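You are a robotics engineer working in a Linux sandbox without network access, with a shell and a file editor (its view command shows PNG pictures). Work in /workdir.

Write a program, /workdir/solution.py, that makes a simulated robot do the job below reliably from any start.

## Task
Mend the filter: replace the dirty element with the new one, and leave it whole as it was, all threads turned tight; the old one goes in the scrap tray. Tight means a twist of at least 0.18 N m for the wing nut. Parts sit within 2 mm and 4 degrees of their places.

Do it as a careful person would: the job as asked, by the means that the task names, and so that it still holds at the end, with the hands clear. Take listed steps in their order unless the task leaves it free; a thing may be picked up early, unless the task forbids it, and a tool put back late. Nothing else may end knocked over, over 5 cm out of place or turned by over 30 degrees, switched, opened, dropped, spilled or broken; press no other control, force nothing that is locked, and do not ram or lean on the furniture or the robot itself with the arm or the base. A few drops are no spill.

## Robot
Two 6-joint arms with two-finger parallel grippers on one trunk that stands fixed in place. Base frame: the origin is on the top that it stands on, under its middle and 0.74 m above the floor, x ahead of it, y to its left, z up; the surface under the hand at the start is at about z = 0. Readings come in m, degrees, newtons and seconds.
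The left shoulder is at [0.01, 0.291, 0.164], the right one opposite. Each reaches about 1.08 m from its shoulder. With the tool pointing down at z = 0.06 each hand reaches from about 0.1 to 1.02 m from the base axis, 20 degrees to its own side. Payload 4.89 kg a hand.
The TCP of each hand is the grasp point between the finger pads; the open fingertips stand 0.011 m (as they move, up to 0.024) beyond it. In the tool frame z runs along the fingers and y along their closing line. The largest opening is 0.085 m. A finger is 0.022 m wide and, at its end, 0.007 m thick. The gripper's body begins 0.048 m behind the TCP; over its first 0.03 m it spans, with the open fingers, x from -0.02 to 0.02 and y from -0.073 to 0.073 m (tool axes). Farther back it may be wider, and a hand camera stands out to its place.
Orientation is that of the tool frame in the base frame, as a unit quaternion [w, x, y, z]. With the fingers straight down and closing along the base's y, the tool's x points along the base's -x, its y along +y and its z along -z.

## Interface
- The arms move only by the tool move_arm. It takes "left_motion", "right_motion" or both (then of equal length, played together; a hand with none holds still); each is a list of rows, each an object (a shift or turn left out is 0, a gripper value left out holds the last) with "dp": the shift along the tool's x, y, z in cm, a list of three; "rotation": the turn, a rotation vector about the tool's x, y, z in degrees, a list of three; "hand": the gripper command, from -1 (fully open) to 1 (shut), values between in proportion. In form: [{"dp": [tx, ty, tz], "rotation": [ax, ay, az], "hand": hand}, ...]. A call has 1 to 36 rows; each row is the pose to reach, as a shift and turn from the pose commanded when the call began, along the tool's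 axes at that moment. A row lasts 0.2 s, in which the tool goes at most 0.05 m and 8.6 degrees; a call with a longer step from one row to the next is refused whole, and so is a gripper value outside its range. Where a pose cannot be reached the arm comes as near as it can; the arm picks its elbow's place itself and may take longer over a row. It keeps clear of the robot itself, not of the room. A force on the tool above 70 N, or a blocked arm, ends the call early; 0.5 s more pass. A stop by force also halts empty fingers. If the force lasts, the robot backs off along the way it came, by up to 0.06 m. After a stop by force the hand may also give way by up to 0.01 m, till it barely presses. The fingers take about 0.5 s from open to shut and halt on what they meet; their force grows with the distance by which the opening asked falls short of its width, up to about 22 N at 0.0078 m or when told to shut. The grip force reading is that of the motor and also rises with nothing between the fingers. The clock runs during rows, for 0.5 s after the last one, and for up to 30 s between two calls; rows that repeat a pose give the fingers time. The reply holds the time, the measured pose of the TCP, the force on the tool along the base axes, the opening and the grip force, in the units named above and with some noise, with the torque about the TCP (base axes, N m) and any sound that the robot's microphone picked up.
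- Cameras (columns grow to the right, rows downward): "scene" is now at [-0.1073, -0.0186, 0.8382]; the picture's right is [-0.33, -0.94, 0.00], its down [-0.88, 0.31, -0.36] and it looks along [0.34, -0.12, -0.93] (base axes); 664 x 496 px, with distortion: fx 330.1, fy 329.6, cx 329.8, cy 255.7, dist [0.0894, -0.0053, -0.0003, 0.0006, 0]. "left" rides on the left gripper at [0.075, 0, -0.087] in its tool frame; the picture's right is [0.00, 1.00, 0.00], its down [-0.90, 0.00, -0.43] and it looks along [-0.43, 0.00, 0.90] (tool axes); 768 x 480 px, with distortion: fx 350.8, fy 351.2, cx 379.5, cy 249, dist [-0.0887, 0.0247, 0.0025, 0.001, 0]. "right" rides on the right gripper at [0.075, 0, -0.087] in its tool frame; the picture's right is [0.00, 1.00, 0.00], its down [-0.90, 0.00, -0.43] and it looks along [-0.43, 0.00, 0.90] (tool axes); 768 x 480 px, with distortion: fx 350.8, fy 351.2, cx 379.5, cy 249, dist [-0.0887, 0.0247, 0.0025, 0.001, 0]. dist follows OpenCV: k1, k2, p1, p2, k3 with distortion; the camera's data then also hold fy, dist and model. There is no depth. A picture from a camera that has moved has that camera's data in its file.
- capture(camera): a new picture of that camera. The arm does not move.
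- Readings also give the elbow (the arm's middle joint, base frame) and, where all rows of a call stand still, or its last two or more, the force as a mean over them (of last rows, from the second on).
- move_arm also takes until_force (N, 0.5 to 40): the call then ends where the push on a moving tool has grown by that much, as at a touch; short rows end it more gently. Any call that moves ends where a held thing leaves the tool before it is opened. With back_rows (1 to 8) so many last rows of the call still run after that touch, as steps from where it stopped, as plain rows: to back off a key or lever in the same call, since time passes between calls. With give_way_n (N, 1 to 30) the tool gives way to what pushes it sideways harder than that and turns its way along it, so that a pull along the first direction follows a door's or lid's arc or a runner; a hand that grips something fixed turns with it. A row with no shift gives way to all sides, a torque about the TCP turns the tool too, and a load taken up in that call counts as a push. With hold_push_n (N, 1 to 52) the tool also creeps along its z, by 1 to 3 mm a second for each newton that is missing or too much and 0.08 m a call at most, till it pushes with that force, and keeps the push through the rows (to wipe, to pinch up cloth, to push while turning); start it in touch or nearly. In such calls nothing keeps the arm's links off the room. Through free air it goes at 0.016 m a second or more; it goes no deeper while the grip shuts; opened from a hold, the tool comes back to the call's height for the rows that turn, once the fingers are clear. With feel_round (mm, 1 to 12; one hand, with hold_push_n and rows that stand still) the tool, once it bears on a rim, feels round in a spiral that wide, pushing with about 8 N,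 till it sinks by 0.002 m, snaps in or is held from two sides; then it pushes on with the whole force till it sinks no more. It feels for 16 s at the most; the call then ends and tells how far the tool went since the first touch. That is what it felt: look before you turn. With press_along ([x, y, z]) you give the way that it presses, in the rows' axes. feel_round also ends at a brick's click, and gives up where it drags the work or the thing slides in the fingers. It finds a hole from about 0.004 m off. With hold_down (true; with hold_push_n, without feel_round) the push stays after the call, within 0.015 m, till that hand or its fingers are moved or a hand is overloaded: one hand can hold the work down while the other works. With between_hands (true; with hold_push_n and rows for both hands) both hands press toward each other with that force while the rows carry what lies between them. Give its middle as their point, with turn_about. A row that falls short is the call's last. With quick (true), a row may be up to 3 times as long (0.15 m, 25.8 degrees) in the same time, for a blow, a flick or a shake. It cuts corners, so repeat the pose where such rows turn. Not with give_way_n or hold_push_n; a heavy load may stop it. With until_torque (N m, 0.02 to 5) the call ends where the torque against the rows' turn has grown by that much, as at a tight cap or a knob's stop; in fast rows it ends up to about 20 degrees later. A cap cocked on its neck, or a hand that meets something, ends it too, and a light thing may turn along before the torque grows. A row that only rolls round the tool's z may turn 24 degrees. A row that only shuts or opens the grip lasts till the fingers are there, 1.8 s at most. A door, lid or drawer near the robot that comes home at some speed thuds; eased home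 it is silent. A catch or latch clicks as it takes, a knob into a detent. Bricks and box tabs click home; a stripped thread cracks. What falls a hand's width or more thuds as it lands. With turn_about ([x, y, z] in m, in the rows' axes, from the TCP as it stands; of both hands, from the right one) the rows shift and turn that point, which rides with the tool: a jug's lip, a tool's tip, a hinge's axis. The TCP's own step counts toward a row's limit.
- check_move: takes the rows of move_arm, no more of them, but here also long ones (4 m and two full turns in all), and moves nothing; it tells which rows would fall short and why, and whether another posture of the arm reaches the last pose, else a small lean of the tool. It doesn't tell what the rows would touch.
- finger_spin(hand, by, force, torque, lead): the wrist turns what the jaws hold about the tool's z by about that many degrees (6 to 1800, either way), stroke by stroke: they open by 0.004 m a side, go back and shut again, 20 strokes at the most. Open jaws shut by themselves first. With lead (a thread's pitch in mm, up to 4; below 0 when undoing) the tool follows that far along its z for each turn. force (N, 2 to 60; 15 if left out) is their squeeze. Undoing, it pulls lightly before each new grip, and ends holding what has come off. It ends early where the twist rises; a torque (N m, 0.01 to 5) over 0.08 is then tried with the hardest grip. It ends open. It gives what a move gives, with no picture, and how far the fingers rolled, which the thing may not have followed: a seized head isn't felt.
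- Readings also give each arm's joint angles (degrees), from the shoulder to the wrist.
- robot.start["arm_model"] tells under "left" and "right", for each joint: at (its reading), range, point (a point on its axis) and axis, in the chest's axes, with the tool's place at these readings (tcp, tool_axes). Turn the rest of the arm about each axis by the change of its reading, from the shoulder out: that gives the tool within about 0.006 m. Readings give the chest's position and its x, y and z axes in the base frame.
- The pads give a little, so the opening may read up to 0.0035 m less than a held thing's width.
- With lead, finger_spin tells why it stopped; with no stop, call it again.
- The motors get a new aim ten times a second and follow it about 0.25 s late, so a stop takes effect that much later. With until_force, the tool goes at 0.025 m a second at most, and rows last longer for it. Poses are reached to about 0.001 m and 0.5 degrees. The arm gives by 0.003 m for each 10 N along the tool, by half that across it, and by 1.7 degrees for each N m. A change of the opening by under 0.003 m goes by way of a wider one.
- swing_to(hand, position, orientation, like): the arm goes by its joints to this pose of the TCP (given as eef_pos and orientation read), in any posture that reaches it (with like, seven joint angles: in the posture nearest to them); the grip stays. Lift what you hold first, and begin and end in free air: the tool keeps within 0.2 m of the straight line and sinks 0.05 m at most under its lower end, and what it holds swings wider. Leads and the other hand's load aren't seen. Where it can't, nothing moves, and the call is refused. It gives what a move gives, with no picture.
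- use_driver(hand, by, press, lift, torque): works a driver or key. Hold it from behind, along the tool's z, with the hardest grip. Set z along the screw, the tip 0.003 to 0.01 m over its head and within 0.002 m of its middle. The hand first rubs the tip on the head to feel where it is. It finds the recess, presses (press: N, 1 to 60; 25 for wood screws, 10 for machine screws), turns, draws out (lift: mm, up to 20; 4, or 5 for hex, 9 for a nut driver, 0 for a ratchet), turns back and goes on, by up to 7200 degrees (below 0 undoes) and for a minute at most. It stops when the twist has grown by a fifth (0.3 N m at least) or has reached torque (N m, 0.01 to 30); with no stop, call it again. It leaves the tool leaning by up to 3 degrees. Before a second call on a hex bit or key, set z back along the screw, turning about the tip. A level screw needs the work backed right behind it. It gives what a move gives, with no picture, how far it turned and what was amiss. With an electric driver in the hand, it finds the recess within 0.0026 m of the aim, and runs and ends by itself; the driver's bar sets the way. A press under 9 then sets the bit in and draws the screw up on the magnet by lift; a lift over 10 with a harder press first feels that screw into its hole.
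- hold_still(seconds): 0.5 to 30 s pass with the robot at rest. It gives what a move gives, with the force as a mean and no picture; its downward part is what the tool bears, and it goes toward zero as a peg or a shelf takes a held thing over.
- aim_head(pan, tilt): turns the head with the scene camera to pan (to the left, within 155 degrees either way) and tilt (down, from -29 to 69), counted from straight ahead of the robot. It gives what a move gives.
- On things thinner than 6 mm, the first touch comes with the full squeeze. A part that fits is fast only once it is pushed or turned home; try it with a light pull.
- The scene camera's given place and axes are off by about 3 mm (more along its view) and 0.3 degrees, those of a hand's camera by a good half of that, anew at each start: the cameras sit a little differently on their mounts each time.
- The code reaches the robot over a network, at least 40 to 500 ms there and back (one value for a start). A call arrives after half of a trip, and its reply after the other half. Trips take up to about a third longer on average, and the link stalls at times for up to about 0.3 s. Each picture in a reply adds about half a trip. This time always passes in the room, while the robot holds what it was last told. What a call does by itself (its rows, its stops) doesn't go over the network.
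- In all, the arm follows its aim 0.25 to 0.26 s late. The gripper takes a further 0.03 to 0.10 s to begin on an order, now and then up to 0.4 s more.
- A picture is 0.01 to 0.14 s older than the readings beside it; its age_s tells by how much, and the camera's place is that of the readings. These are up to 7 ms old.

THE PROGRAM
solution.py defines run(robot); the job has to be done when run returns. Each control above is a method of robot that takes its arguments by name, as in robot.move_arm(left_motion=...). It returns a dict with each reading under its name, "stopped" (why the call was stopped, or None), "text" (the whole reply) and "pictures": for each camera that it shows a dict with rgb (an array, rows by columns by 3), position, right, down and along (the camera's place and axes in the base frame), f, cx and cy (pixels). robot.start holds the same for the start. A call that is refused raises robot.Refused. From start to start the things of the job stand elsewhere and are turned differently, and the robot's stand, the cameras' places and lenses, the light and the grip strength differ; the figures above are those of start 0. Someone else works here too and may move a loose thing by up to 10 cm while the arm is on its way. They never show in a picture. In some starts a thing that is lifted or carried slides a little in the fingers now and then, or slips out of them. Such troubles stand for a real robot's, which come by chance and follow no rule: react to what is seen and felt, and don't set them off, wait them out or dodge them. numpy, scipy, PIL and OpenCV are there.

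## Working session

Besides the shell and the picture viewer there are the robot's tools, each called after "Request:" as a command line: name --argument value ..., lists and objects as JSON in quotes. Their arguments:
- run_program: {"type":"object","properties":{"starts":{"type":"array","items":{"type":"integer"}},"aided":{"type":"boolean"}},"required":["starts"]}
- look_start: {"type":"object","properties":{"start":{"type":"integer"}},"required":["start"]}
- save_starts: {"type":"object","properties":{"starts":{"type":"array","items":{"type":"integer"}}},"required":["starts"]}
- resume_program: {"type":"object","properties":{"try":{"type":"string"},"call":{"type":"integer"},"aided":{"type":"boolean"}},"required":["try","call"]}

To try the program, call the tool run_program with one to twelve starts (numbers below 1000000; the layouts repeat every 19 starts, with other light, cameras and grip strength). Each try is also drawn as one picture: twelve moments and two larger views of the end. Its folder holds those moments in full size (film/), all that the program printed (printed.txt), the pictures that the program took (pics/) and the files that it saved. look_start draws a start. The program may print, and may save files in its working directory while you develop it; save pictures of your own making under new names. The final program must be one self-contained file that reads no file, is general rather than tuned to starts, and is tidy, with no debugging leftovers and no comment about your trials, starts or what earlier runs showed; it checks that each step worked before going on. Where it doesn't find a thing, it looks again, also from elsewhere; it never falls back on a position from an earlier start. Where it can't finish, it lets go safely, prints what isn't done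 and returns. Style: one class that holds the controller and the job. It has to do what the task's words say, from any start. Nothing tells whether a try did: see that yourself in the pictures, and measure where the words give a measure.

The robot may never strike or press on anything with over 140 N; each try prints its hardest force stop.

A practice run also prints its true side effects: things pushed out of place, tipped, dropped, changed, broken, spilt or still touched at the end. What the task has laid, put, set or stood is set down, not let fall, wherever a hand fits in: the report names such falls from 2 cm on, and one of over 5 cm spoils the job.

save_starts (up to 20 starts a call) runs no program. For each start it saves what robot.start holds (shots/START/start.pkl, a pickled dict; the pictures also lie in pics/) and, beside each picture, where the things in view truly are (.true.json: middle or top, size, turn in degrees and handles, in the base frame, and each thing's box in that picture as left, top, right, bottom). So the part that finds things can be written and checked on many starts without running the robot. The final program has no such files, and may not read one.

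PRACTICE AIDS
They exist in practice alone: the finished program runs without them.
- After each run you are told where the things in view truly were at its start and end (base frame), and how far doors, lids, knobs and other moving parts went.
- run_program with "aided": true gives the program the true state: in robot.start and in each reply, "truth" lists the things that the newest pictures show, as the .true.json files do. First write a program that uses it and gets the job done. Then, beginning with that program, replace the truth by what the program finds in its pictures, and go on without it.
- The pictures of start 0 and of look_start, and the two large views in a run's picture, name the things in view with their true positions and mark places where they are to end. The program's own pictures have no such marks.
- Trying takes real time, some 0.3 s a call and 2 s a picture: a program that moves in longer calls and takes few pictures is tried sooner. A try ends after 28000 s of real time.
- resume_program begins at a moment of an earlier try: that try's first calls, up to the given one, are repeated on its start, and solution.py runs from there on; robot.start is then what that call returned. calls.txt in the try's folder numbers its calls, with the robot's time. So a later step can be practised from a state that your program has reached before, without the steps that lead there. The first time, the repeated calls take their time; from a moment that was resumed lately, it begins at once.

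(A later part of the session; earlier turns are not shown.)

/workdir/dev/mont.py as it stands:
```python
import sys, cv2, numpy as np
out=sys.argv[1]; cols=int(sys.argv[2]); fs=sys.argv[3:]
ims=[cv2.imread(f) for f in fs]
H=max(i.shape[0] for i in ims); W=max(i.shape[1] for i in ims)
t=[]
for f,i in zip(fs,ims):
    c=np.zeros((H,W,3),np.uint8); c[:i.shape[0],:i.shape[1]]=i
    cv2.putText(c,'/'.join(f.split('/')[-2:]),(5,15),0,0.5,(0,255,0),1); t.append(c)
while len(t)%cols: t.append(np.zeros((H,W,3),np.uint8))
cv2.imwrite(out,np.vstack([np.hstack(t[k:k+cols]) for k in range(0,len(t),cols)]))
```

View /workdir/start0/pics/000_scene.png

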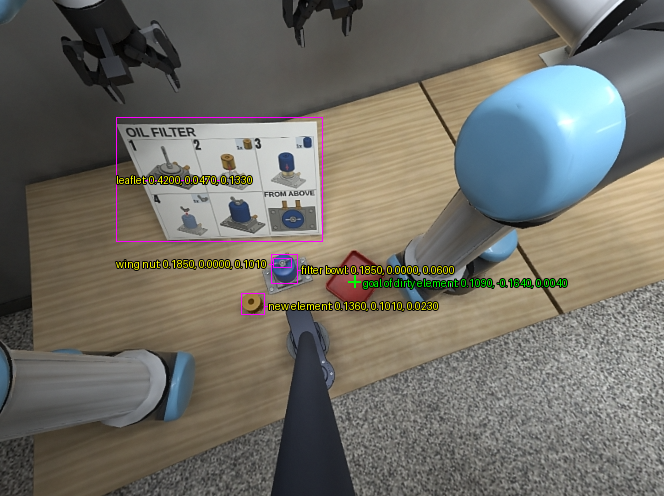

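```bash
cd /workdir && ls runs/008_start12 && cut -c1-260 runs/008_start12/log.txt | sed 's/ j6 [-0-9.]*//' 
```

```text
calls.txt
film
film.png
hub.pkl
hub.png
hub2.pkl
hub2.png
log.txt
pics
printed.txt
solution.py
== new element feel (1.5, 0)
go       t179.7 p[0.1349, -0.0005, 0.1298] e[-0.1, -0.5, -0.2] er[0.1, -0.3, 0.0] F[0.7, -0.1, -0.6] T[-0.03, -0.02, 0.01] w0.0446 ff39.3  
   TRUE [0.135, -0.001, 0.113] 0
go       t180.6 p[0.1361, 0.0006, 0.1277] e[-0.3, 0.1, -0.3] er[0.1, 0.3, 0.0] F[-0.1, 0.1, 0.3] T[0.01, 0.02, -0.04] w0.0446 ff39.6  
ins      t183.3 p[0.136, 0.0002, 0.085] e[-0.4, -0.3, 15.0] er[0.0, 0.3, 0.0] F[-0.9, -1.0, -0.4] T[-0.02, 0.06, 0.0] w0.0446 ff39.9 stopped in row 2 (right hand): the force on the tool changed by as much as was asked; the commanded pose now lies on th
   TRUE [0.136, 0.0, 0.068] 1
feel     t194.7 p[0.1345, 0.0007, 0.0755] e[-1.5, 0.5, -9.5] er[-0.6, -0.7, 0.8] F[-0.81, -0.59, 6.6] T[0.0, 0.03, -0.02] w0.0446 ff39.3 stopped in row 2 (right hand): it sank and bears again, or is held from two sides; the commanded pose is now the me
stopped in row 2 (right hand): it sank and bears again, or is held from two sides; the commanded pose is now the measured one
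   TRUE [0.135, 0.001, 0.059] 1
go       t195.8 p[0.1346, 0.001, 0.1299] e[0.1, 0.3, -0.1] er[0.1, 0.1, 0.3] F[-0.3, 0.2, 0.2] T[-0.01, 0.0, 0.02] w0.0446 ff39.4  
== new element feel (0, 2.5)
go       t196.8 p[0.1352, 0.0001, 0.1294] e[0.2, 0.1, -0.6] er[0.0, 0.2, 0.3] F[0.6, -0.2, -0.1] T[0.0, 0.02, 0.02] w0.0446 ff39.4  
   TRUE [0.136, 0.0, 0.113] 0
go       t197.6 p[0.1344, 0.0027, 0.1281] e[0.2, 0.1, 0.1] er[0.0, 0.2, -0.2] F[-0.1, -0.8, -0.5] T[-0.03, -0.02, 0.03] w0.0446 ff39.3  
ins      t200.2 p[0.1344, 0.0027, 0.0869] e[0.2, 0.1, 16.9] er[-0.1, 0.2, -0.2] F[-0.4, -1.1, 0.6] T[-0.07, 0.0, 0.02] w0.0446 ff38.7 stopped in row 2 (right hand): the force on the tool changed by as much as was asked; the commanded pose now lies on t
   TRUE [0.135, 0.003, 0.07] 0
feel     t203.6 p[0.1346, 0.0, 0.0754] e[0.2, -2.7, -11.5] er[0.2, -0.2, -0.0] F[0.52, -2.33, 4.47] T[0.0, 0.02, -0.01] w0.0446 ff39.6 stopped in row 2 (right hand): it sank and bears again, or is held from two sides; the commanded pose is now the meas
stopped in row 2 (right hand): it sank and bears again, or is held from two sides; the commanded pose is now the measured one
   TRUE [0.135, 0.0, 0.059] 0
go       t204.7 p[0.1341, -0.0005, 0.1298] e[-0.5, -0.5, -0.2] er[0.2, 0.0, -0.2] F[-0.5, -0.3, -0.2] T[-0.01, -0.03, -0.03] w0.0446 ff38.9  
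== new element feel (-2, -2)
go       t205.6 p[0.1353, -0.0005, 0.1294] e[0.3, -0.5, -0.6] er[0.2, 0.0, -0.2] F[-0.1, 0.9, -0.7] T[0.0, -0.01, -0.03] w0.0446 ff39.4  
   TRUE [0.136, 0.0, 0.113] 0
go       t206.5 p[0.1322, -0.0018, 0.128] e[-0.1, 0.7, 0.0] er[-0.1, -0.1, 0.3] F[0.0, 0.0, 0.3] T[0.0, 0.01, 0.0] w0.0446 ff39.2  
ins      t209.1 p[0.1324, -0.0019, 0.0875] e[0.1, 0.6, 17.5] er[-0.3, -0.1, 0.3] F[-0.5, 0.1, 0.4] T[0.02, -0.03, -0.03] w0.0446 ff39.4 stopped in row 2 (right hand): the force on the tool changed by as much as was asked; the commanded pose now lies on
   TRUE [0.133, -0.002, 0.071] 0
feel     t212.5 p[0.1345, 0.0001, 0.0753] e[2.1, 2.0, -12.2] er[0.2, 0.1, -0.0] F[1.69, 1.09, 4.17] T[0.01, 0.01, 0.01] w0.0446 ff39.5 stopped in row 2 (right hand): it sank and bears again, or is held from two sides; the commanded pose is now the meas
stopped in row 2 (right hand): it sank and bears again, or is held from two sides; the commanded pose is now the measured one
   TRUE [0.135, 0.0, 0.059] 0
go       t213.6 p[0.1344, 0.0002, 0.1301] e[-0.1, 0.1, 0.1] er[0.2, -0.1, -0.2] F[-0.1, -0.2, -0.4] T[0.01, 0.01, 0.02] w0.0446 ff39.3  
== new element give (1.5, 0)
go       t214.5 p[0.1355, 0.0002, 0.1299] e[0.5, 0.2, -0.1] er[0.2, -0.1, 0.0] F[-0.9, 0.2, -0.3] T[0.02, -0.03, 0.02] w0.0446 ff39.6  
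   TRUE [0.136, 0.0, 0.113] 0
go       t215.4 p[0.1354, 0.0001, 0.1282] e[-0.6, -0.1, 0.2] er[0.1, -0.1, 0.0] F[-1.4, -0.8, -1.0] T[-0.05, 0.01, 0.0] w0.0446 ff39.5  
give     t219.1 p[0.1348, 0.0, 0.0753] e[-1.2, -0.2, 5.3] er[-0.2, -0.1, 0.0] F[-0.4, 0.3, 0.9] T[0.0, -0.03, 0.02] w0.0446 ff39.5 stopped in row 15 (right hand): the force on the tool changed by as much as was asked; the commanded pose now lies on the
   TRUE [0.135, 0.0, 0.059] 0
go       t220.1 p[0.1349, -0.0003, 0.1302] e[0.1, -0.3, 0.2] er[-0.2, 0.0, 0.0] F[0.0, -0.2, -0.7] T[0.01, -0.01, 0.0] w0.0446 ff39.3  
== new element give (0, 2.5)
go       t221.1 p[0.1348, -0.0004, 0.1297] e[-0.2, -0.4, -0.3] er[-0.2, 0.0, 0.0] F[-0.6, 0.2, -0.3] T[0.03, 0.03, 0.0] w0.0446 ff39.6  
   TRUE [0.135, -0.001, 0.113] 0
go       t222.0 p[0.1349, 0.0028, 0.1284] e[0.1, -0.3, 0.4] er[0.2, 0.0, 0.0] F[-0.7, -0.2, -0.6] T[-0.02, 0.0, -0.03] w0.0446 ff39.8  
give     t225.1 p[0.1348, 0.0015, 0.0856] e[0.0, -1.6, 15.6] er[-0.1, 0.0, 0.0] F[-0.6, -1.5, 0.0] T[-0.02, 0.02, -0.01] w0.0446 ff39.7 stopped in row 13 (right hand): the force on the tool changed by as much as was asked; the commanded pose now lies o
   TRUE [0.135, 0.002, 0.069] 0
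go       t226.3 p[0.1347, 0.0024, 0.1304] e[-0.1, 0.9, 0.4] er[0.0, 0.0, 0.0] F[0.8, 0.6, -0.1] T[-0.02, 0.01, -0.01] w0.0446 ff39.5  
== new element give (-2, -2)
go       t227.3 p[0.1347, 0.0009, 0.1302] e[-0.3, 0.9, 0.2] er[0.0, 0.0, 0.0] F[-0.2, 0.3, -0.3] T[-0.03, 0.04, 0.02] w0.0446 ff39.6  
   TRUE [0.135, 0.001, 0.113] 0
go       t228.2 p[0.1334, -0.0018, 0.1283] e[0.7, 0.3, 0.3] er[0.0, 0.0, 0.0] F[0.9, -0.3, -0.7] T[0.03, -0.02, 0.0] w0.0446 ff39.3  
give     t231.9 p[0.1347, -0.0002, 0.0753] e[2.0, 1.9, 5.3] er[0.1, -0.2, 0.0] F[-1.3, -2.8, 6.4] T[-0.07, -0.06, 0.0] w0.0446 ff39.1 stopped in row 15 (right hand): the force on the tool changed by as much as was asked; the commanded pose now lies on 
   TRUE [0.135, 0.0, 0.059] 0
go       t232.9 p[0.1341, 0.0003, 0.131] e[-0.6, 0.5, 1.0] er[0.0, 0.2, 0.0] F[0.2, 0.1, -0.2] T[0.0, 0.01, -0.04] w0.0446 ff39.0  
go       t236.1 p[0.1348, 0.0001, 0.0754] e[-0.2, 0.1, 0.4] er[0.0, 0.2, 0.0] F[1.0, 0.4, 0.0] T[0.0, 0.01, 0.01] w0.0446 ff39.0 stopped in row 2 (right hand): the force on the tool changed by as much as was asked; the commanded pose now lies on the ro
grip     t237.2 p[0.1357, 0.0005, 0.074] e[0.9, 0.4, -1.4] er[-0.1, -0.0, 0.0] F[0.06, -0.14, 0.18] T[0.02, 0.03, 0.01] w0.0851 ff0.1  
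go       t238.4 p[0.1352, 0.0002, 0.164] e[0.2, 0.2, -1.0] er[0.0, 0.1, 0.0] F[0.5, -0.6, 0.0] T[-0.02, 0.01, -0.01] w0.0851 ff0.0  
   TRUE [0.25, -0.11, 0.03] 0
go       t239.9 p[0.2501, -0.1098, 0.1648] e[0.1, 0.2, -0.2] er[0.3, 0.0, 0.0] F[0.9, 0.0, 0.9] T[-0.02, 0.0, 0.0] w0.0851 ff0.1  
go       t241.0 p[0.2504, -0.1099, 0.0494] e[0.4, 0.1, -0.6] er[0.0, -0.2, 0.0] F[-0.9, -0.2, 0.2] T[0.0, -0.01, -0.02] w0.0851 ff0.0  
grip     t242.5 p[0.2504, -0.11, 0.0497] e[0.4, 0.0, -0.3] er[0.0, -0.3, 0.0] F[0.06, 0.17, 0.29] T[-0.05, -0.02, 0.02] w0.0582 ff39.1  
go       t243.7 p[0.2481, -0.1096, 0.1644] e[-1.9, 0.4, -0.6] er[0.0, -0.2, 0.0] F[1.0, -0.2, -0.9] T[0.01, 0.02, 0.04] w0.0582 ff39.8  
go       t245.1 p[0.1344, 0.0002, 0.1641] e[-0.6, 0.2, -0.9] er[0.0, -0.3, 0.0] F[0.2, -0.3, -0.7] T[0.01, 0.03, 0.02] w0.0582 ff39.5  
== filter bowl feel (1.5, 0)
go       t246.2 p[0.1359, -0.0005, 0.1099] e[0.9, -0.5, -0.1] er[0.1, -0.3, 0.0] F[0.2, 0.5, 0.0] T[0.02, -0.01, 0.01] w0.0582 ff39.5  
   TRUE [0.135, 0.0, 0.09] 0
go       t247.1 p[0.1369, -0.0005, 0.1076] e[-0.5, 0.0, -0.4] er[0.0, 0.3, 0.0] F[-0.7, -0.5, -0.6] T[-0.03, 0.0, -0.01] w0.0582 ff39.6  
ins      t248.6 p[0.1366, -0.0002, 0.0927] e[-0.8, 0.3, 16.7] er[0.1, 0.2, 0.0] F[0.9, -0.7, 0.4] T[-0.01, 0.04, -0.03] w0.0582 ff39.7 stopped in row 1 (right hand): the force on the tool changed by as much as was asked; the commanded pose now lies on 
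   TRUE [0.136, 0.0, 0.073] 0
feel     t255.1 p[0.1358, -0.0008, 0.0792] e[-0.8, -0.6, -13.5] er[-0.1, 0.0, -0.5] F[-0.73, 0.15, 5.32] T[0.05, 0.0, 0.0] w0.0582 ff39.6 stopped in row 2 (right hand): it sank and bears again, or is held from two sides; the commanded pose is now the m
stopped in row 2 (right hand): it sank and bears again, or is held from two sides; the commanded pose is now the measured one
   TRUE [0.135, -0.001, 0.06] 0
go       t255.9 p[0.1358, -0.001, 0.1112] e[0.0, -0.2, 1.2] er[0.1, 0.3, 0.0] F[-0.3, 0.1, -1.6] T[-0.02, -0.03, 0.04] w0.0582 ff40.2  
== filter bowl feel (0, 2.5)
go       t256.9 p[0.1351, -0.0002, 0.1103] e[0.1, -0.2, 0.3] er[0.0, 0.2, 0.0] F[-1.5, 0.3, -0.7] T[0.01, -0.03, 0.01] w0.0582 ff39.5  
   TRUE [0.134, 0.0, 0.091] 0
go       t257.8 p[0.136, 0.0024, 0.1081] e[-0.1, 0.1, 0.1] er[0.0, -0.2, 0.0] F[0.1, 1.1, -0.8] T[-0.02, 0.03, 0.01] w0.0582 ff39.8  
ins      t259.3 p[0.1361, 0.0019, 0.0932] e[0.0, -0.4, 17.2] er[0.0, -0.2, 0.0] F[-0.3, -0.4, 0.3] T[0.0, 0.03, -0.01] w0.0582 ff39.4 stopped in row 1 (right hand): the force on the tool changed by as much as was asked; the commanded pose now lies on t
   TRUE [0.135, 0.002, 0.074] 1
feel     t263.0 p[0.1361, 0.0006, 0.0792] e[0.0, -1.3, -14.0] er[-0.1, 0.5, -0.0] F[-0.3, -2.15, 3.4] T[0.03, -0.03, 0.01] w0.0582 ff39.7 stopped in row 2 (right hand): it sank and bears again, or is held from two sides; the commanded pose is now the m
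stopped in row 2 (right hand): it sank and bears again, or is held from two sides; the commanded pose is now the measured one
   TRUE [0.135, 0.001, 0.06] 0
go       t263.9 p[0.1361, 0.0004, 0.1108] e[0.0, -0.2, 0.8] er[-0.1, 0.2, 0.0] F[-0.2, 0.3, -1.1] T[-0.03, 0.02, 0.02] w0.0582 ff39.5  
== filter bowl feel (-2, -2)
go       t264.9 p[0.1353, 0.0007, 0.1101] e[0.3, 0.7, 0.1] er[-0.2, 0.2, 0.0] F[0.4, 0.1, -0.4] T[-0.01, -0.02, 0.02] w0.0582 ff39.5  
   TRUE [0.134, 0.0, 0.091] 0
go       t265.7 p[0.1337, -0.002, 0.1081] e[-0.6, -0.7, 0.1] er[0.3, -0.3, 0.0] F[-0.1, 0.8, -1.0] T[0.01, -0.01, 0.03] w0.0582 ff39.7  
ins      t267.3 p[0.1342, -0.0016, 0.0935] e[-0.1, -0.3, 17.5] er[0.3, -0.3, 0.0] F[1.5, 0.7, -1.1] T[0.05, 0.01, 0.01] w0.0582 ff39.9 stopped in row 1 (right hand): the force on the tool changed by as much as was asked; the commanded pose now lies on 
   TRUE [0.133, -0.002, 0.075] 1
feel     t271.0 p[0.1352, -0.0006, 0.0792] e[1.0, 1.0, -14.3] er[-0.5, -0.0, 0.1] F[1.19, 0.7, 3.33] T[0.05, 0.0, -0.03] w0.0582 ff39.7 stopped in row 2 (right hand): it sank and bears again, or is held from two sides; the commanded pose is now the mea
stopped in row 2 (right hand): it sank and bears again, or is held from two sides; the commanded pose is now the measured one
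   TRUE [0.134, 0.0, 0.06] 0
go       t271.9 p[0.1354, -0.0001, 0.1097] e[0.2, 0.5, -0.3] er[0.1, 0.2, 0.0] F[0.2, -0.4, -0.3] T[0.04, -0.02, -0.01] w0.0582 ff39.5  
== filter bowl give (1.5, 0)
go       t272.9 p[0.135, 0.0008, 0.1093] e[0.0, 0.8, -0.7] er[0.1, 0.1, 0.1] F[-0.4, -0.5, -1.2] T[0.0, 0.02, 0.0] w0.0582 ff39.6  
   TRUE [0.134, 0.001, 0.09] 0
go       t273.7 p[0.138, -0.0007, 0.1087] e[0.5, -0.5, 0.7] er[0.1, 0.2, 0.1] F[-0.3, 0.7, -0.7] T[0.02, 0.03, 0.01] w0.0582 ff39.8  
give     t275.5 p[0.1366, 0.0002, 0.093] e[-0.9, 0.4, 17.0] er[0.1, 0.1, 0.1] F[0.0, 0.1, 0.3] T[-0.01, -0.01, -0.02] w0.0582 ff39.5 stopped in row 7 (right hand): the force on the tool changed by as much as was asked; the commanded pose now lies on th
   TRUE [0.136, 0.0, 0.074] 0
go       t276.4 p[0.1375, -0.0, 0.1097] e[0.9, -0.2, -0.3] er[0.1, 0.1, 0.1] F[0.3, -0.7, -1.4] T[-0.04, 0.0, 0.03] w0.0582 ff39.8  
== filter bowl give (0, 2.5)
go       t277.4 p[0.1354, -0.0001, 0.11] e[0.4, -0.1, 0.0] er[0.1, 0.1, 0.1] F[0.9, -0.7, -0.1] T[0.01, 0.02, 0.05] w0.0582 ff39.8  
   TRUE [0.135, 0.0, 0.091] 0
go       t278.2 p[0.1354, 0.0019, 0.1075] e[0.0, -0.5, -0.5] er[0.1, 0.1, 0.1] F[-0.2, 0.3, -1.1] T[0.01, -0.02, 0.01] w0.0582 ff39.9  
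give     t279.9 p[0.1356, 0.0015, 0.0928] e[0.2, -0.9, 16.8] er[0.1, 0.1, 0.1] F[0.6, -1.0, 1.0] T[0.01, 0.01, 0.0] w0.0582 ff39.5 stopped in row 6 (right hand): the force on the tool changed by as much as was asked; the commanded pose now lies on the 
   TRUE [0.135, 0.002, 0.074] 0
go       t280.7 p[0.1355, 0.0015, 0.1104] e[-0.1, 0.0, 0.4] er[0.1, 0.1, 0.1] F[-0.7, 0.0, -0.2] T[0.0, -0.02, -0.03] w0.0582 ff39.8  
== filter bowl give (-2, -2)
go       t281.7 p[0.1355, 0.0005, 0.11] e[0.5, 0.5, 0.0] er[0.1, 0.1, 0.1] F[0.0, 0.0, -0.7] T[0.0, 0.0, 0.03] w0.0582 ff39.1  
   TRUE [0.135, 0.0, 0.091] 0
go       t282.6 p[0.133, -0.0022, 0.1086] e[-0.5, -0.7, 0.6] er[0.1, 0.1, 0.1] F[-0.3, 0.2, -1.3] T[-0.02, 0.02, 0.0] w0.0582 ff39.5  
give     t284.3 p[0.1341, -0.0005, 0.0929] e[0.6, 1.0, 16.9] er[0.3, -0.1, 0.0] F[0.5, -0.3, 0.1] T[0.01, -0.02, 0.0] w0.0582 ff40.1 stopped in row 6 (right hand): the force on the tool changed by as much as was asked; the commanded pose now lies on th
   TRUE [0.133, 0.0, 0.074] 1
go       t285.2 p[0.135, -0.0006, 0.1101] e[0.9, -0.1, 0.1] er[-0.1, -0.1, 0.0] F[-0.1, 0.8, -0.4] T[0.01, -0.03, 0.01] w0.0582 ff39.5  
go       t287.4 p[0.1353, -0.0005, 0.079] e[0.3, -0.5, 4.0] er[-0.1, -0.1, 0.0] F[-0.7, -0.2, -0.2] T[0.02, 0.0, 0.02] w0.0582 ff39.9 stopped in row 1 (right hand): the force on the tool changed by as much as was asked; the commanded pose now lies on t
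grip     t288.4 p[0.1353, -0.0005, 0.079] e[0.0, 0.0, 0.0] er[0.0, 0.0, 0.0] F[0.22, -0.03, 0.17] T[0.01, 0.0, 0.0] w0.0853 ff0.1  
go       t289.5 p[0.1351, 0.0, 0.1653] e[0.1, 0.0, 0.3] er[0.0, -0.1, 0.0] F[0.0, -0.4, -0.8] T[0.04, -0.03, 0.04] w0.0853 ff0.0  
   TRUE [0.2, 0.13, 0.011] 0
go       t291.0 p[0.2002, 0.1288, 0.1647] e[0.2, -1.2, -0.3] er[-0.3, 0.0, 0.0] F[0.8, -0.9, -0.7] T[0.02, -0.02, 0.04] w0.0401 ff0.0  
go       t292.4 p[0.2005, 0.1291, 0.0266] e[0.5, -0.9, 0.1] er[-0.1, 0.1, 0.0] F[-0.8, -0.3, 0.9] T[0.0, 0.0, 0.01] w0.0401 ff0.0  
grip     t293.3 p[0.2004, 0.1291, 0.0266] e[0.4, -0.9, 0.1] er[0.0, 0.1, 0.0] F[0.12, -0.08, 0.22] T[-0.04, -0.03, 0.01] w0.0181 ff40.1  
go       t294.6 p[0.2006, 0.1307, 0.1399] e[0.6, 0.7, -0.1] er[-0.1, 0.1, 0.0] F[0.5, -0.3, -0.2] T[0.02, 0.02, 0.02] w0.0181 ff39.6  
go       t296.0 p[0.135, 0.0002, 0.1396] e[0.0, 0.2, -0.4] er[0.0, 0.0, 0.0] F[-0.2, -0.9, 0.1] T[-0.01, 0.02, 0.0] w0.0181 ff40.2  
== wing nut feel (0, 0)
go       t297.1 p[0.135, 0.0003, 0.135] e[0.0, 0.3, 0.0] er[0.0, 0.1, 0.0] F[-0.1, -0.2, -0.1] T[-0.02, 0.02, 0.01] w0.0181 ff39.8  
   TRUE [0.135, 0.0, 0.12] 1
go       t298.0 p[0.135, 0.0002, 0.1332] e[0.0, -0.1, 0.2] er[0.0, 0.1, 0.0] F[0.1, -0.6, -0.5] T[0.01, 0.0, 0.04] w0.0181 ff40.2  
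ins      t299.3 p[0.1351, -0.0, 0.124] e[0.1, -0.3, 4.0] er[-0.1, 0.0, 0.0] F[0.5, 0.9, 1.2] T[-0.08, 0.0, -0.04] w0.0181 ff39.5 stopped in row 1 (right hand): the force on the tool changed by as much as was asked; the commanded pose now lies on the ro
   TRUE [0.135, 0.0, 0.109] 0
feel     t304.0 p[0.1352, -0.0002, 0.1236] e[0.1, -0.2, -0.4] er[0.7, 0.3, 0.7] F[0.03, -0.9, 7.64] T[-0.04, 0.0, 0.03] w0.0181 ff39.8 stopped in row 2 (right hand): it sank and bears again, or is held from two sides; the commanded pose is now the meas
stopped in row 2 (right hand): it sank and bears again, or is held from two sides; the commanded pose is now the measured one
   TRUE [0.135, 0.0, 0.109] 0
go       t305.0 p[0.1362, -0.0007, 0.1363] e[1.0, -0.5, 1.3] er[0.0, -0.2, 0.1] F[-0.4, -0.3, -0.3] T[0.01, -0.04, 0.0] w0.0181 ff39.7  
== wing nut feel (1, 0)
go       t306.0 p[0.1362, -0.0005, 0.1358] e[1.2, -0.5, 0.8] er[0.1, -0.2, 0.1] F[-0.3, -0.2, -0.5] T[-0.01, 0.01, 0.0] w0.0181 ff40.1  
   TRUE [0.136, 0.0, 0.119] 0
go       t306.9 p[0.1354, -0.0002, 0.1318] e[-0.8, 0.3, -1.2] er[0.1, 0.3, -0.5] F[-1.1, 0.6, -0.4] T[-0.03, -0.05, 0.0] w0.0181 ff39.4  
ins      t308.1 p[0.1349, 0.0002, 0.1258] e[-1.3, 0.7, 5.8] er[0.1, 0.3, -0.5] F[0.5, 1.1, 0.5] T[-0.02, -0.01, 0.01] w0.0181 ff40.0 stopped in row 1 (right hand): the force on the tool changed by as much as was asked; the commanded pose now lies on th
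   TRUE [0.135, 0.0, 0.109] 0
feel     t313.0 p[0.1349, -0.0, 0.1255] e[0.0, -0.2, -0.3] er[0.3, -0.2, 0.5] F[-0.07, -0.64, 7.9] T[0.02, 0.0, 0.0] w0.0181 ff39.9 stopped in row 2 (right hand): it sank and bears again, or is held from two sides; the commanded pose is now the measure
stopped in row 2 (right hand): it sank and bears again, or is held from two sides; the commanded pose is now the measured one
   TRUE [0.135, 0.0, 0.109] 0
go       t313.9 p[0.135, -0.0004, 0.1358] e[0.1, -0.4, 0.8] er[0.0, 0.1, 0.0] F[0.1, 0.0, -0.1] T[0.0, -0.02, 0.01] w0.0181 ff39.3  
== wing nut feel (0, 1.5)
go       t314.9 p[0.1352, -0.0003, 0.1353] e[0.2, -0.3, 0.3] er[-0.1, 0.1, 0.0] F[0.4, 0.4, -0.5] T[-0.01, -0.01, 0.01] w0.0181 ff39.5  
   TRUE [0.135, 0.0, 0.118] 0
go       t315.7 p[0.135, 0.001, 0.1327] e[-0.2, -0.2, -0.3] er[-0.1, 0.1, 0.0] F[0.4, 0.3, -0.2] T[0.02, 0.01, -0.05] w0.0181 ff40.0  
ins      t316.9 p[0.1353, 0.0002, 0.1266] e[0.1, -1.0, 6.6] er[-0.3, 0.1, 0.0] F[0.0, -0.4, -3.5] T[-0.18, -0.05, -0.02] w0.0181 ff40.1 stopped in row 1 (right hand): the force on the tool changed by as much as was asked; the commanded pose now lies on
   TRUE [0.135, 0.0, 0.109] 0
feel     t322.3 p[0.1356, -0.0007, 0.1263] e[0.3, -0.9, -0.3] er[1.0, 0.3, 0.1] F[-0.23, -1.79, 7.44] T[0.02, 0.03, -0.01] w0.0181 ff40.0 stopped in row 2 (right hand): it sank and bears again, or is held from two sides; the commanded pose is now the m
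stopped in row 2 (right hand): it sank and bears again, or is held from two sides; the commanded pose is now the measured one
   TRUE [0.135, 0.0, 0.109] 0
go       t323.1 p[0.1356, -0.0002, 0.1354] e[0.0, 0.5, 0.4] er[0.2, -0.1, 0.1] F[0.2, 0.0, 0.3] T[-0.01, 0.0, 0.0] w0.0181 ff40.1  
== wing nut feel (-2, -1)
go       t324.1 p[0.1356, -0.0002, 0.1355] e[0.6, -0.2, 0.5] er[0.2, -0.1, 0.1] F[1.2, 0.0, -0.1] T[0.03, 0.03, -0.01] w0.0181 ff39.5  
   TRUE [0.135, 0.0, 0.118] 1
go       t325.0 p[0.1331, -0.0003, 0.1329] e[-0.5, 0.9, -0.1] er[-0.3, -0.1, 0.1] F[-0.8, 0.2, -0.3] T[0.02, 0.0, 0.0] w0.0181 ff39.9  
ins      t326.1 p[0.1331, -0.0011, 0.129] e[-0.5, 0.1, 9.0] er[-0.3, -0.1, 0.1] F[1.0, 0.1, -1.5] T[0.04, 0.01, -0.02] w0.0181 ff40.5 stopped in row 1 (right hand): the force on the tool changed by as much as was asked; the commanded pose now lies on t
   TRUE [0.134, -0.001, 0.112] 2
feel     t330.6 p[0.1337, 0.0005, 0.1262] e[0.6, 1.6, -2.8] er[-0.5, -0.2, -0.1] F[1.09, 0.74, 7.12] T[-0.02, 0.03, 0.01] w0.0177 ff39.9 stopped in row 2 (right hand): it sank and bears again, or is held from two sides; the commanded pose is now the me
stopped in row 2 (right hand): it sank and bears again, or is held from two sides; the commanded pose is now the measured one
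   TRUE [0.135, 0.0, 0.109] 0
go       t331.5 p[0.1334, 0.0001, 0.1351] e[-0.3, -0.4, 0.1] er[0.0, 0.1, 0.0] F[0.6, -1.2, 0.1] T[0.02, 0.01, 0.02] w0.0177 ff40.0  
== wing nut feel (3, 0)
go       t332.4 p[0.1344, 0.0001, 0.1342] e[-0.6, 0.1, -0.8] er[0.0, 0.1, 0.0] F[-0.1, 0.2, -0.4] T[0.0, -0.01, 0.07] w0.0177 ff39.9  
   TRUE [0.136, 0.0, 0.117] 0
go       t333.3 p[0.1372, 0.0001, 0.1332] e[0.8, 0.0, 0.2] er[0.0, 0.1, 0.0] F[0.1, -0.3, -1.2] T[-0.01, 0.0, 0.0] w0.0177 ff40.1  
ins      t334.4 p[0.1374, 0.0003, 0.1292] e[1.0, 0.2, 9.2] er[-0.1, 0.1, 0.0] F[0.4, -0.4, 0.2] T[0.01, -0.03, -0.02] w0.0177 ff39.6 stopped in row 1 (right hand): the force on the tool changed by as much as was asked; the commanded pose now lies on th
   TRUE [0.139, 0.0, 0.112] 7
feel     t339.8 p[0.1364, 0.0, 0.1259] e[-1.0, -0.3, -3.3] er[-0.3, -0.2, 0.0] F[-0.06, 0.26, 7.09] T[0.01, -0.03, 0.03] w0.0177 ff40.2 stopped in row 2 (right hand): it sank and bears again, or is held from two sides; the commanded pose is now the mea
stopped in row 2 (right hand): it sank and bears again, or is held from two sides; the commanded pose is now the measured one
   TRUE [0.135, 0.0, 0.109] 0
go       t340.6 p[0.1362, 0.0001, 0.1355] e[-0.2, 0.1, 0.5] er[0.2, -0.2, 0.0] F[0.1, -0.8, -0.6] T[0.02, -0.04, 0.04] w0.0177 ff39.3  
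== wing nut give (0, 0)
go       t341.6 p[0.1348, 0.0001, 0.1349] e[-0.2, 0.1, -0.1] er[0.1, -0.1, 0.0] F[0.0, 1.3, -1.0] T[-0.01, 0.01, -0.01] w0.0177 ff39.8  
   TRUE [0.133, 0.0, 0.118] 0
go       t342.5 p[0.1367, 0.0005, 0.1328] e[-0.1, 0.4, -0.2] er[0.1, -0.1, 0.0] F[-0.3, -0.3, -0.1] T[-0.02, 0.03, -0.01] w0.0177 ff39.6  
give     t343.7 p[0.1362, 0.0001, 0.1261] e[-0.6, 0.0, 6.1] er[0.1, -0.1, 0.0] F[0.5, 0.2, 1.5] T[-0.03, 0.03, 0.03] w0.0177 ff39.9 stopped in row 4 (right hand): the force on the tool changed by as much as was asked; the commanded pose now lies on the
   TRUE [0.135, 0.0, 0.109] 0
go       t344.6 p[0.1354, -0.0001, 0.1358] e[-0.8, -0.2, 0.8] er[0.2, -0.2, 0.0] F[-0.2, 0.7, 0.2] T[0.03, -0.02, -0.01] w0.0177 ff39.6  
== wing nut give (1, 0)
go       t345.6 p[0.1353, -0.0, 0.135] e[0.3, -0.0, 0.0] er[0.1, -0.1, 0.0] F[0.3, -0.5, -1.6] T[-0.03, -0.01, -0.01] w0.0177 ff40.4  
   TRUE [0.134, 0.0, 0.117] 0
go       t346.4 p[0.1369, -0.001, 0.1336] e[-0.4, -1.0, 0.6] er[0.2, -0.1, 0.0] F[0.0, -0.2, 0.4] T[0.0, 0.01, -0.02] w0.0177 ff39.8  
give     t347.7 p[0.1364, -0.0002, 0.1268] e[-0.9, -0.2, 6.8] er[0.2, -0.1, 0.0] F[0.6, 0.3, 0.3] T[0.03, -0.02, -0.02] w0.0177 ff39.6 stopped in row 4 (right hand): the force on the tool changed by as much as was asked; the commanded pose now lies on 
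   TRUE [0.135, 0.0, 0.109] 0
go       t348.5 p[0.1364, 0.0001, 0.1354] e[0.0, 0.3, 0.4] er[0.2, -0.2, 0.0] F[0.3, -0.3, -0.7] T[-0.01, 0.0, 0.02] w0.0177 ff40.0  
== wing nut give (0, 1.5)
go       t349.5 p[0.1349, -0.0001, 0.1349] e[-0.1, -0.1, -0.1] er[0.1, -0.1, 0.0] F[0.0, 0.8, 0.2] T[0.01, -0.04, -0.03] w0.0177 ff40.0  
   TRUE [0.133, 0.0, 0.117] 0
go       t350.4 p[0.1375, 0.0017, 0.1334] e[0.6, 0.3, 0.4] er[0.1, -0.1, 0.0] F[0.3, 0.6, -1.1] T[0.0, 0.02, -0.01] w0.0177 ff39.5  
give     t351.4 p[0.1373, 0.0016, 0.1295] e[0.4, 0.2, 9.5] er[0.1, -0.1, 0.0] F[-1.0, 0.4, 0.9] T[-0.05, 0.01, 0.01] w0.0177 ff39.3 stopped in row 3 (right hand): the force on the tool changed by as much as was asked; the commanded pose now lies on the
   TRUE [0.136, 0.002, 0.111] 0
go       t352.3 p[0.1371, 0.0014, 0.1352] e[-0.2, -0.2, 0.2] er[0.1, -0.1, 0.0] F[0.1, -0.5, -0.2] T[0.02, 0.0, 0.03] w0.0177 ff39.6  
== wing nut give (-2, -1)
go       t353.3 p[0.1349, 0.0007, 0.1353] e[-0.1, 0.7, 0.3] er[0.1, -0.1, 0.0] F[0.2, 0.4, -0.4] T[0.01, -0.02, 0.01] w0.0177 ff39.7  
   TRUE [0.134, 0.001, 0.117] 0
go       t354.2 p[0.1339, -0.0019, 0.133] e[0.0, -0.6, 0.0] er[0.1, -0.1, 0.0] F[0.3, -0.9, -0.2] T[-0.01, -0.01, -0.09] w0.0177 ff39.8  
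give     t355.1 p[0.134, -0.0021, 0.1307] e[0.1, -0.8, 10.7] er[0.1, -0.1, 0.0] F[-1.2, 0.3, 1.5] T[0.0, 0.03, -0.03] w0.0177 ff39.7 stopped in row 3 (right hand): the force on the tool changed by as much as was asked; the commanded pose now lies on th
   TRUE [0.133, -0.002, 0.113] 0
go       t356.0 p[0.1339, -0.002, 0.1345] e[-0.1, 0.1, -0.5] er[0.1, -0.1, 0.0] F[0.7, 0.2, 0.0] T[0.01, -0.01, -0.02] w0.0177 ff40.0  
== wing nut give (3, 0)
go       t357.0 p[0.1348, 0.0, 0.1344] e[-0.2, 0.0, -0.6] er[0.1, -0.1, 0.0] F[-0.8, 0.2, -0.1] T[0.01, -0.01, 0.01] w0.0177 ff40.0  
   TRUE [0.134, 0.0, 0.116] 0
go       t357.8 p[0.1385, 0.0001, 0.1334] e[-0.3, 0.1, 0.4] er[0.1, -0.1, 0.0] F[1.3, 0.4, -0.7] T[0.03, 0.06, 0.0] w0.0177 ff39.8  
give     t359.1 p[0.1384, 0.0001, 0.1288] e[-0.4, 0.1, 8.8] er[0.1, -0.1, 0.0] F[0.5, 0.2, -0.6] T[0.0, -0.03, 0.01] w0.0177 ff40.1 stopped in row 4 (right hand): the force on the tool changed by as much as was asked; the commanded pose now lies on the
   TRUE [0.135, 0.0, 0.111] 4
go       t359.9 p[0.1383, -0.0, 0.1359] e[-0.1, -0.1, 0.9] er[0.1, -0.1, 0.0] F[0.0, -0.4, 0.4] T[0.0, 0.0, 0.05] w0.0177 ff40.0  
```

```bash
cd /workdir && python3 dev/mont.py tmp/m.png 2 runs/008_start12/hub.png runs/008_start12/hub2.png runs/007_start12/n_hov2.png runs/007_start12/bare.png
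```

```text
(no output)
```

View /workdir/tmp/m.png

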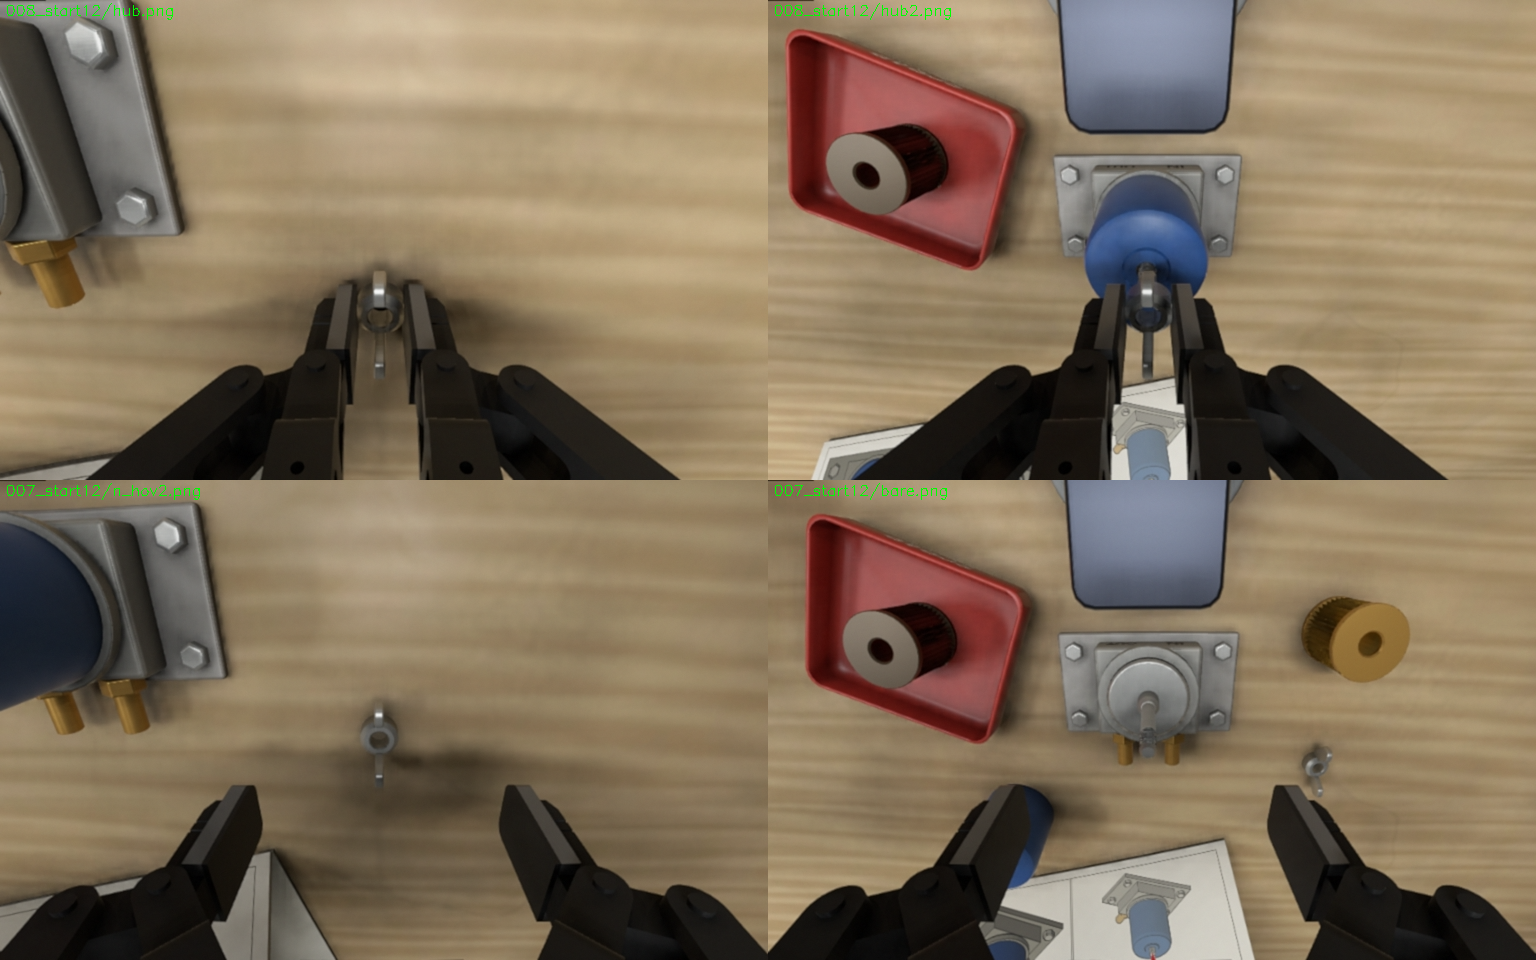

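```bash
cd /workdir
python3 dev/mont.py tmp/m.png 3 runs/007_start{12,3,4,9,14,16}/s0.png && python3 - <<'E'
import json,glob
for s in range(19):
    t=json.load(open(glob.glob(f'/workdir/shots/{s}/pics/*scene.true.json')[0]))
    t=t['things'] if isinstance(t,dict) else t
    if s==0: print(t)
    print(s,[(o['name'][:7],o.get('centre',o.get('top'))[:2],o['yaw']) for o in t if o['name']!='wing nut' and not (o['name']=='scrap tray' and 'centre' in o)],[o['size'] for o in t if o['name']=='leaflet'],[o['yaw'] for o in t if o['name']=='wing nut'])
E
```

```text
[{'name': 'new element', 'centre': [0.136, 0.101, 0.023], 'size': [0.045, 0.045, 0.045], 'yaw': 9.0, 'tilt': 0, 'foot_top_z': [0.0, 0.045], 'box': [241, 293, 264, 314]}, {'name': 'filter bowl', 'centre': [0.185, 0.0, 0.06], 'size': [0.058, 0.058, 0.06], 'yaw': -90.0, 'tilt': 0, 'foot_top_z': [0.03, 0.09], 'box': [271, 254, 297, 283]}, {'name': 'wing nut', 'centre': [0.185, 0.0, 0.101], 'size': [0.042, 0.018, 0.023], 'yaw': -90.0, 'tilt': 0, 'foot_top_z': [0.09, 0.112], 'box': [273, 258, 291, 267]}, {'name': 'scrap tray', 'top': [0.109, -0.164, 0.004], 'size': [0.12, 0.1], 'yaw': -56.0}, {'name': 'leaflet', 'centre': [0.42, 0.047, 0.133], 'size': [0.42, 0.193, 0.265], 'yaw': -107.0, 'tilt': 0, 'foot_top_z': [0.0, 0.265], 'box': [116, 117, 322, 241]}]
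0 [('new ele', [0.136, 0.101], 9.0), ('filter ', [0.185, 0.0], -90.0), ('scrap t', [0.109, -0.164], -56.0), ('leaflet', [0.42, 0.047], -107.0)] [[0.42, 0.193, 0.265]] [-90.0]
1 [('new ele', [0.31, 0.202], 136.0), ('filter ', [0.185, 0.1], -90.0), ('scrap t', [0.186, -0.133], -53.0), ('leaflet', [0.491, 0.103], -87.0)] [[0.42, 0.193, 0.265]] [-90.0]
2 [('new ele', [0.159, 0.215], 64.0), ('filter ', [0.235, 0.05], -90.0), ('scrap t', [0.202, -0.136], -83.0), ('leaflet', [0.516, -0.054], -97.0)] [[0.42, 0.193, 0.265]] [-90.0]
3 [('new ele', [0.217, 0.259], 114.0), ('filter ', [0.235, 0.1], -90.0), ('scrap t', [0.224, -0.038], -74.0), ('leaflet', [0.525, 0.072], -86.0)] [[0.42, 0.193, 0.265]] [-90.0]
4 [('new ele', [0.091, 0.14], 59.0), ('filter ', [0.185, 0.1], -90.0), ('scrap t', [0.326, -0.099], -80.0), ('leaflet', [0.413, 0.223], -103.0)] [[0.42, 0.193, 0.265]] [-90.0]
5 [('new ele', [0.324, 0.066], 80.0), ('filter ', [0.185, 0.1], -90.0), ('scrap t', [0.176, -0.089], -95.0), ('leaflet', [0.518, 0.017], -78.0)] [[0.42, 0.193, 0.265]] [-90.0]
6 [('new ele', [0.202, 0.126], 100.0), ('filter ', [0.185, 0.0], -90.0), ('scrap t', [0.237, -0.127], -64.0), ('leaflet', [0.481, 0.027], -76.0)] [[0.42, 0.193, 0.265]] [-90.0]
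7 [('new ele', [0.163, 0.23], -46.0), ('filter ', [0.235, 0.05], -90.0), ('scrap t', [0.206, -0.136], -121.0), ('leaflet', [0.5, 0.004], -75.0)] [[0.42, 0.193, 0.265]] [-90.0]
8 [('new ele', [0.208, 0.178], 62.0), ('filter ', [0.185, 0.0], -90.0), ('scrap t', [0.139, -0.153], -101.0), ('leaflet', [0.42, -0.086], -83.0)] [[0.42, 0.193, 0.265]] [-90.0]
9 [('new ele', [0.339, 0.033], 4.0), ('filter ', [0.235, 0.0], -90.0), ('scrap t', [0.276, -0.129], -78.0), ('leaflet', [0.546, 0.029], -76.0)] [[0.42, 0.193, 0.265]] [-90.0]
10 [('new ele', [0.113, 0.194], -175.0), ('filter ', [0.235, 0.1], -90.0), ('scrap t', [0.203, -0.04], -100.0), ('leaflet', [0.411, 0.227], -83.0)] [[0.42, 0.193, 0.265]] [-90.0]
11 [('new ele', [0.268, 0.182], -146.0), ('filter ', [0.235, 0.05], -90.0), ('scrap t', [0.218, -0.092], -70.0), ('leaflet', [0.533, 0.157], -91.0)] [[0.42, 0.193, 0.265]] [-90.0]
12 [('new ele', [0.098, 0.125], 69.0), ('filter ', [0.135, 0.0], -90.0), ('scrap t', [0.099, -0.152], -113.0), ('leaflet', [0.423, -0.112], -75.0)] [[0.42, 0.193, 0.265]] [-90.0]
13 [('new ele', [0.217, 0.258], 115.0), ('filter ', [0.185, 0.1], -90.0), ('scrap t', [0.159, -0.117], -120.0), ('leaflet', [0.483, 0.116], -110.0)] [[0.42, 0.193, 0.265]] [-90.0]
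14 [('new ele', [0.277, 0.167], -150.0), ('filter ', [0.185, 0.0], -90.0), ('scrap t', [0.217, -0.158], -77.0), ('leaflet', [0.474, -0.085], -80.0)] [[0.42, 0.193, 0.265]] [-90.0]
15 [('new ele', [0.343, 0.133], -96.0), ('filter ', [0.235, 0.1], -90.0), ('scrap t', [0.28, -0.033], -68.0), ('leaflet', [0.565, 0.046], -85.0)] [[0.42, 0.193, 0.265]] [-90.0]
16 [('new ele', [0.104, 0.133], -69.0), ('filter ', [0.235, 0.05], -90.0), ('scrap t', [0.317, -0.125], -66.0), ('leaflet', [0.561, 0.062], -89.0)] [[0.42, 0.193, 0.265]] [-90.0]
17 [('new ele', [0.202, 0.169], 21.0), ('filter ', [0.235, 0.05], -90.0), ('scrap t', [0.308, -0.146], -95.0), ('leaflet', [0.525, -0.09], -102.0)] [[0.42, 0.193, 0.265]] [-90.0]
18 [('new ele', [0.16, 0.172], 46.0), ('filter ', [0.185, 0.05], -90.0), ('scrap t', [0.202, -0.123], -109.0), ('leaflet', [0.452, 0.096], -80.0)] [[0.42, 0.193, 0.265]] [-90.0]
```

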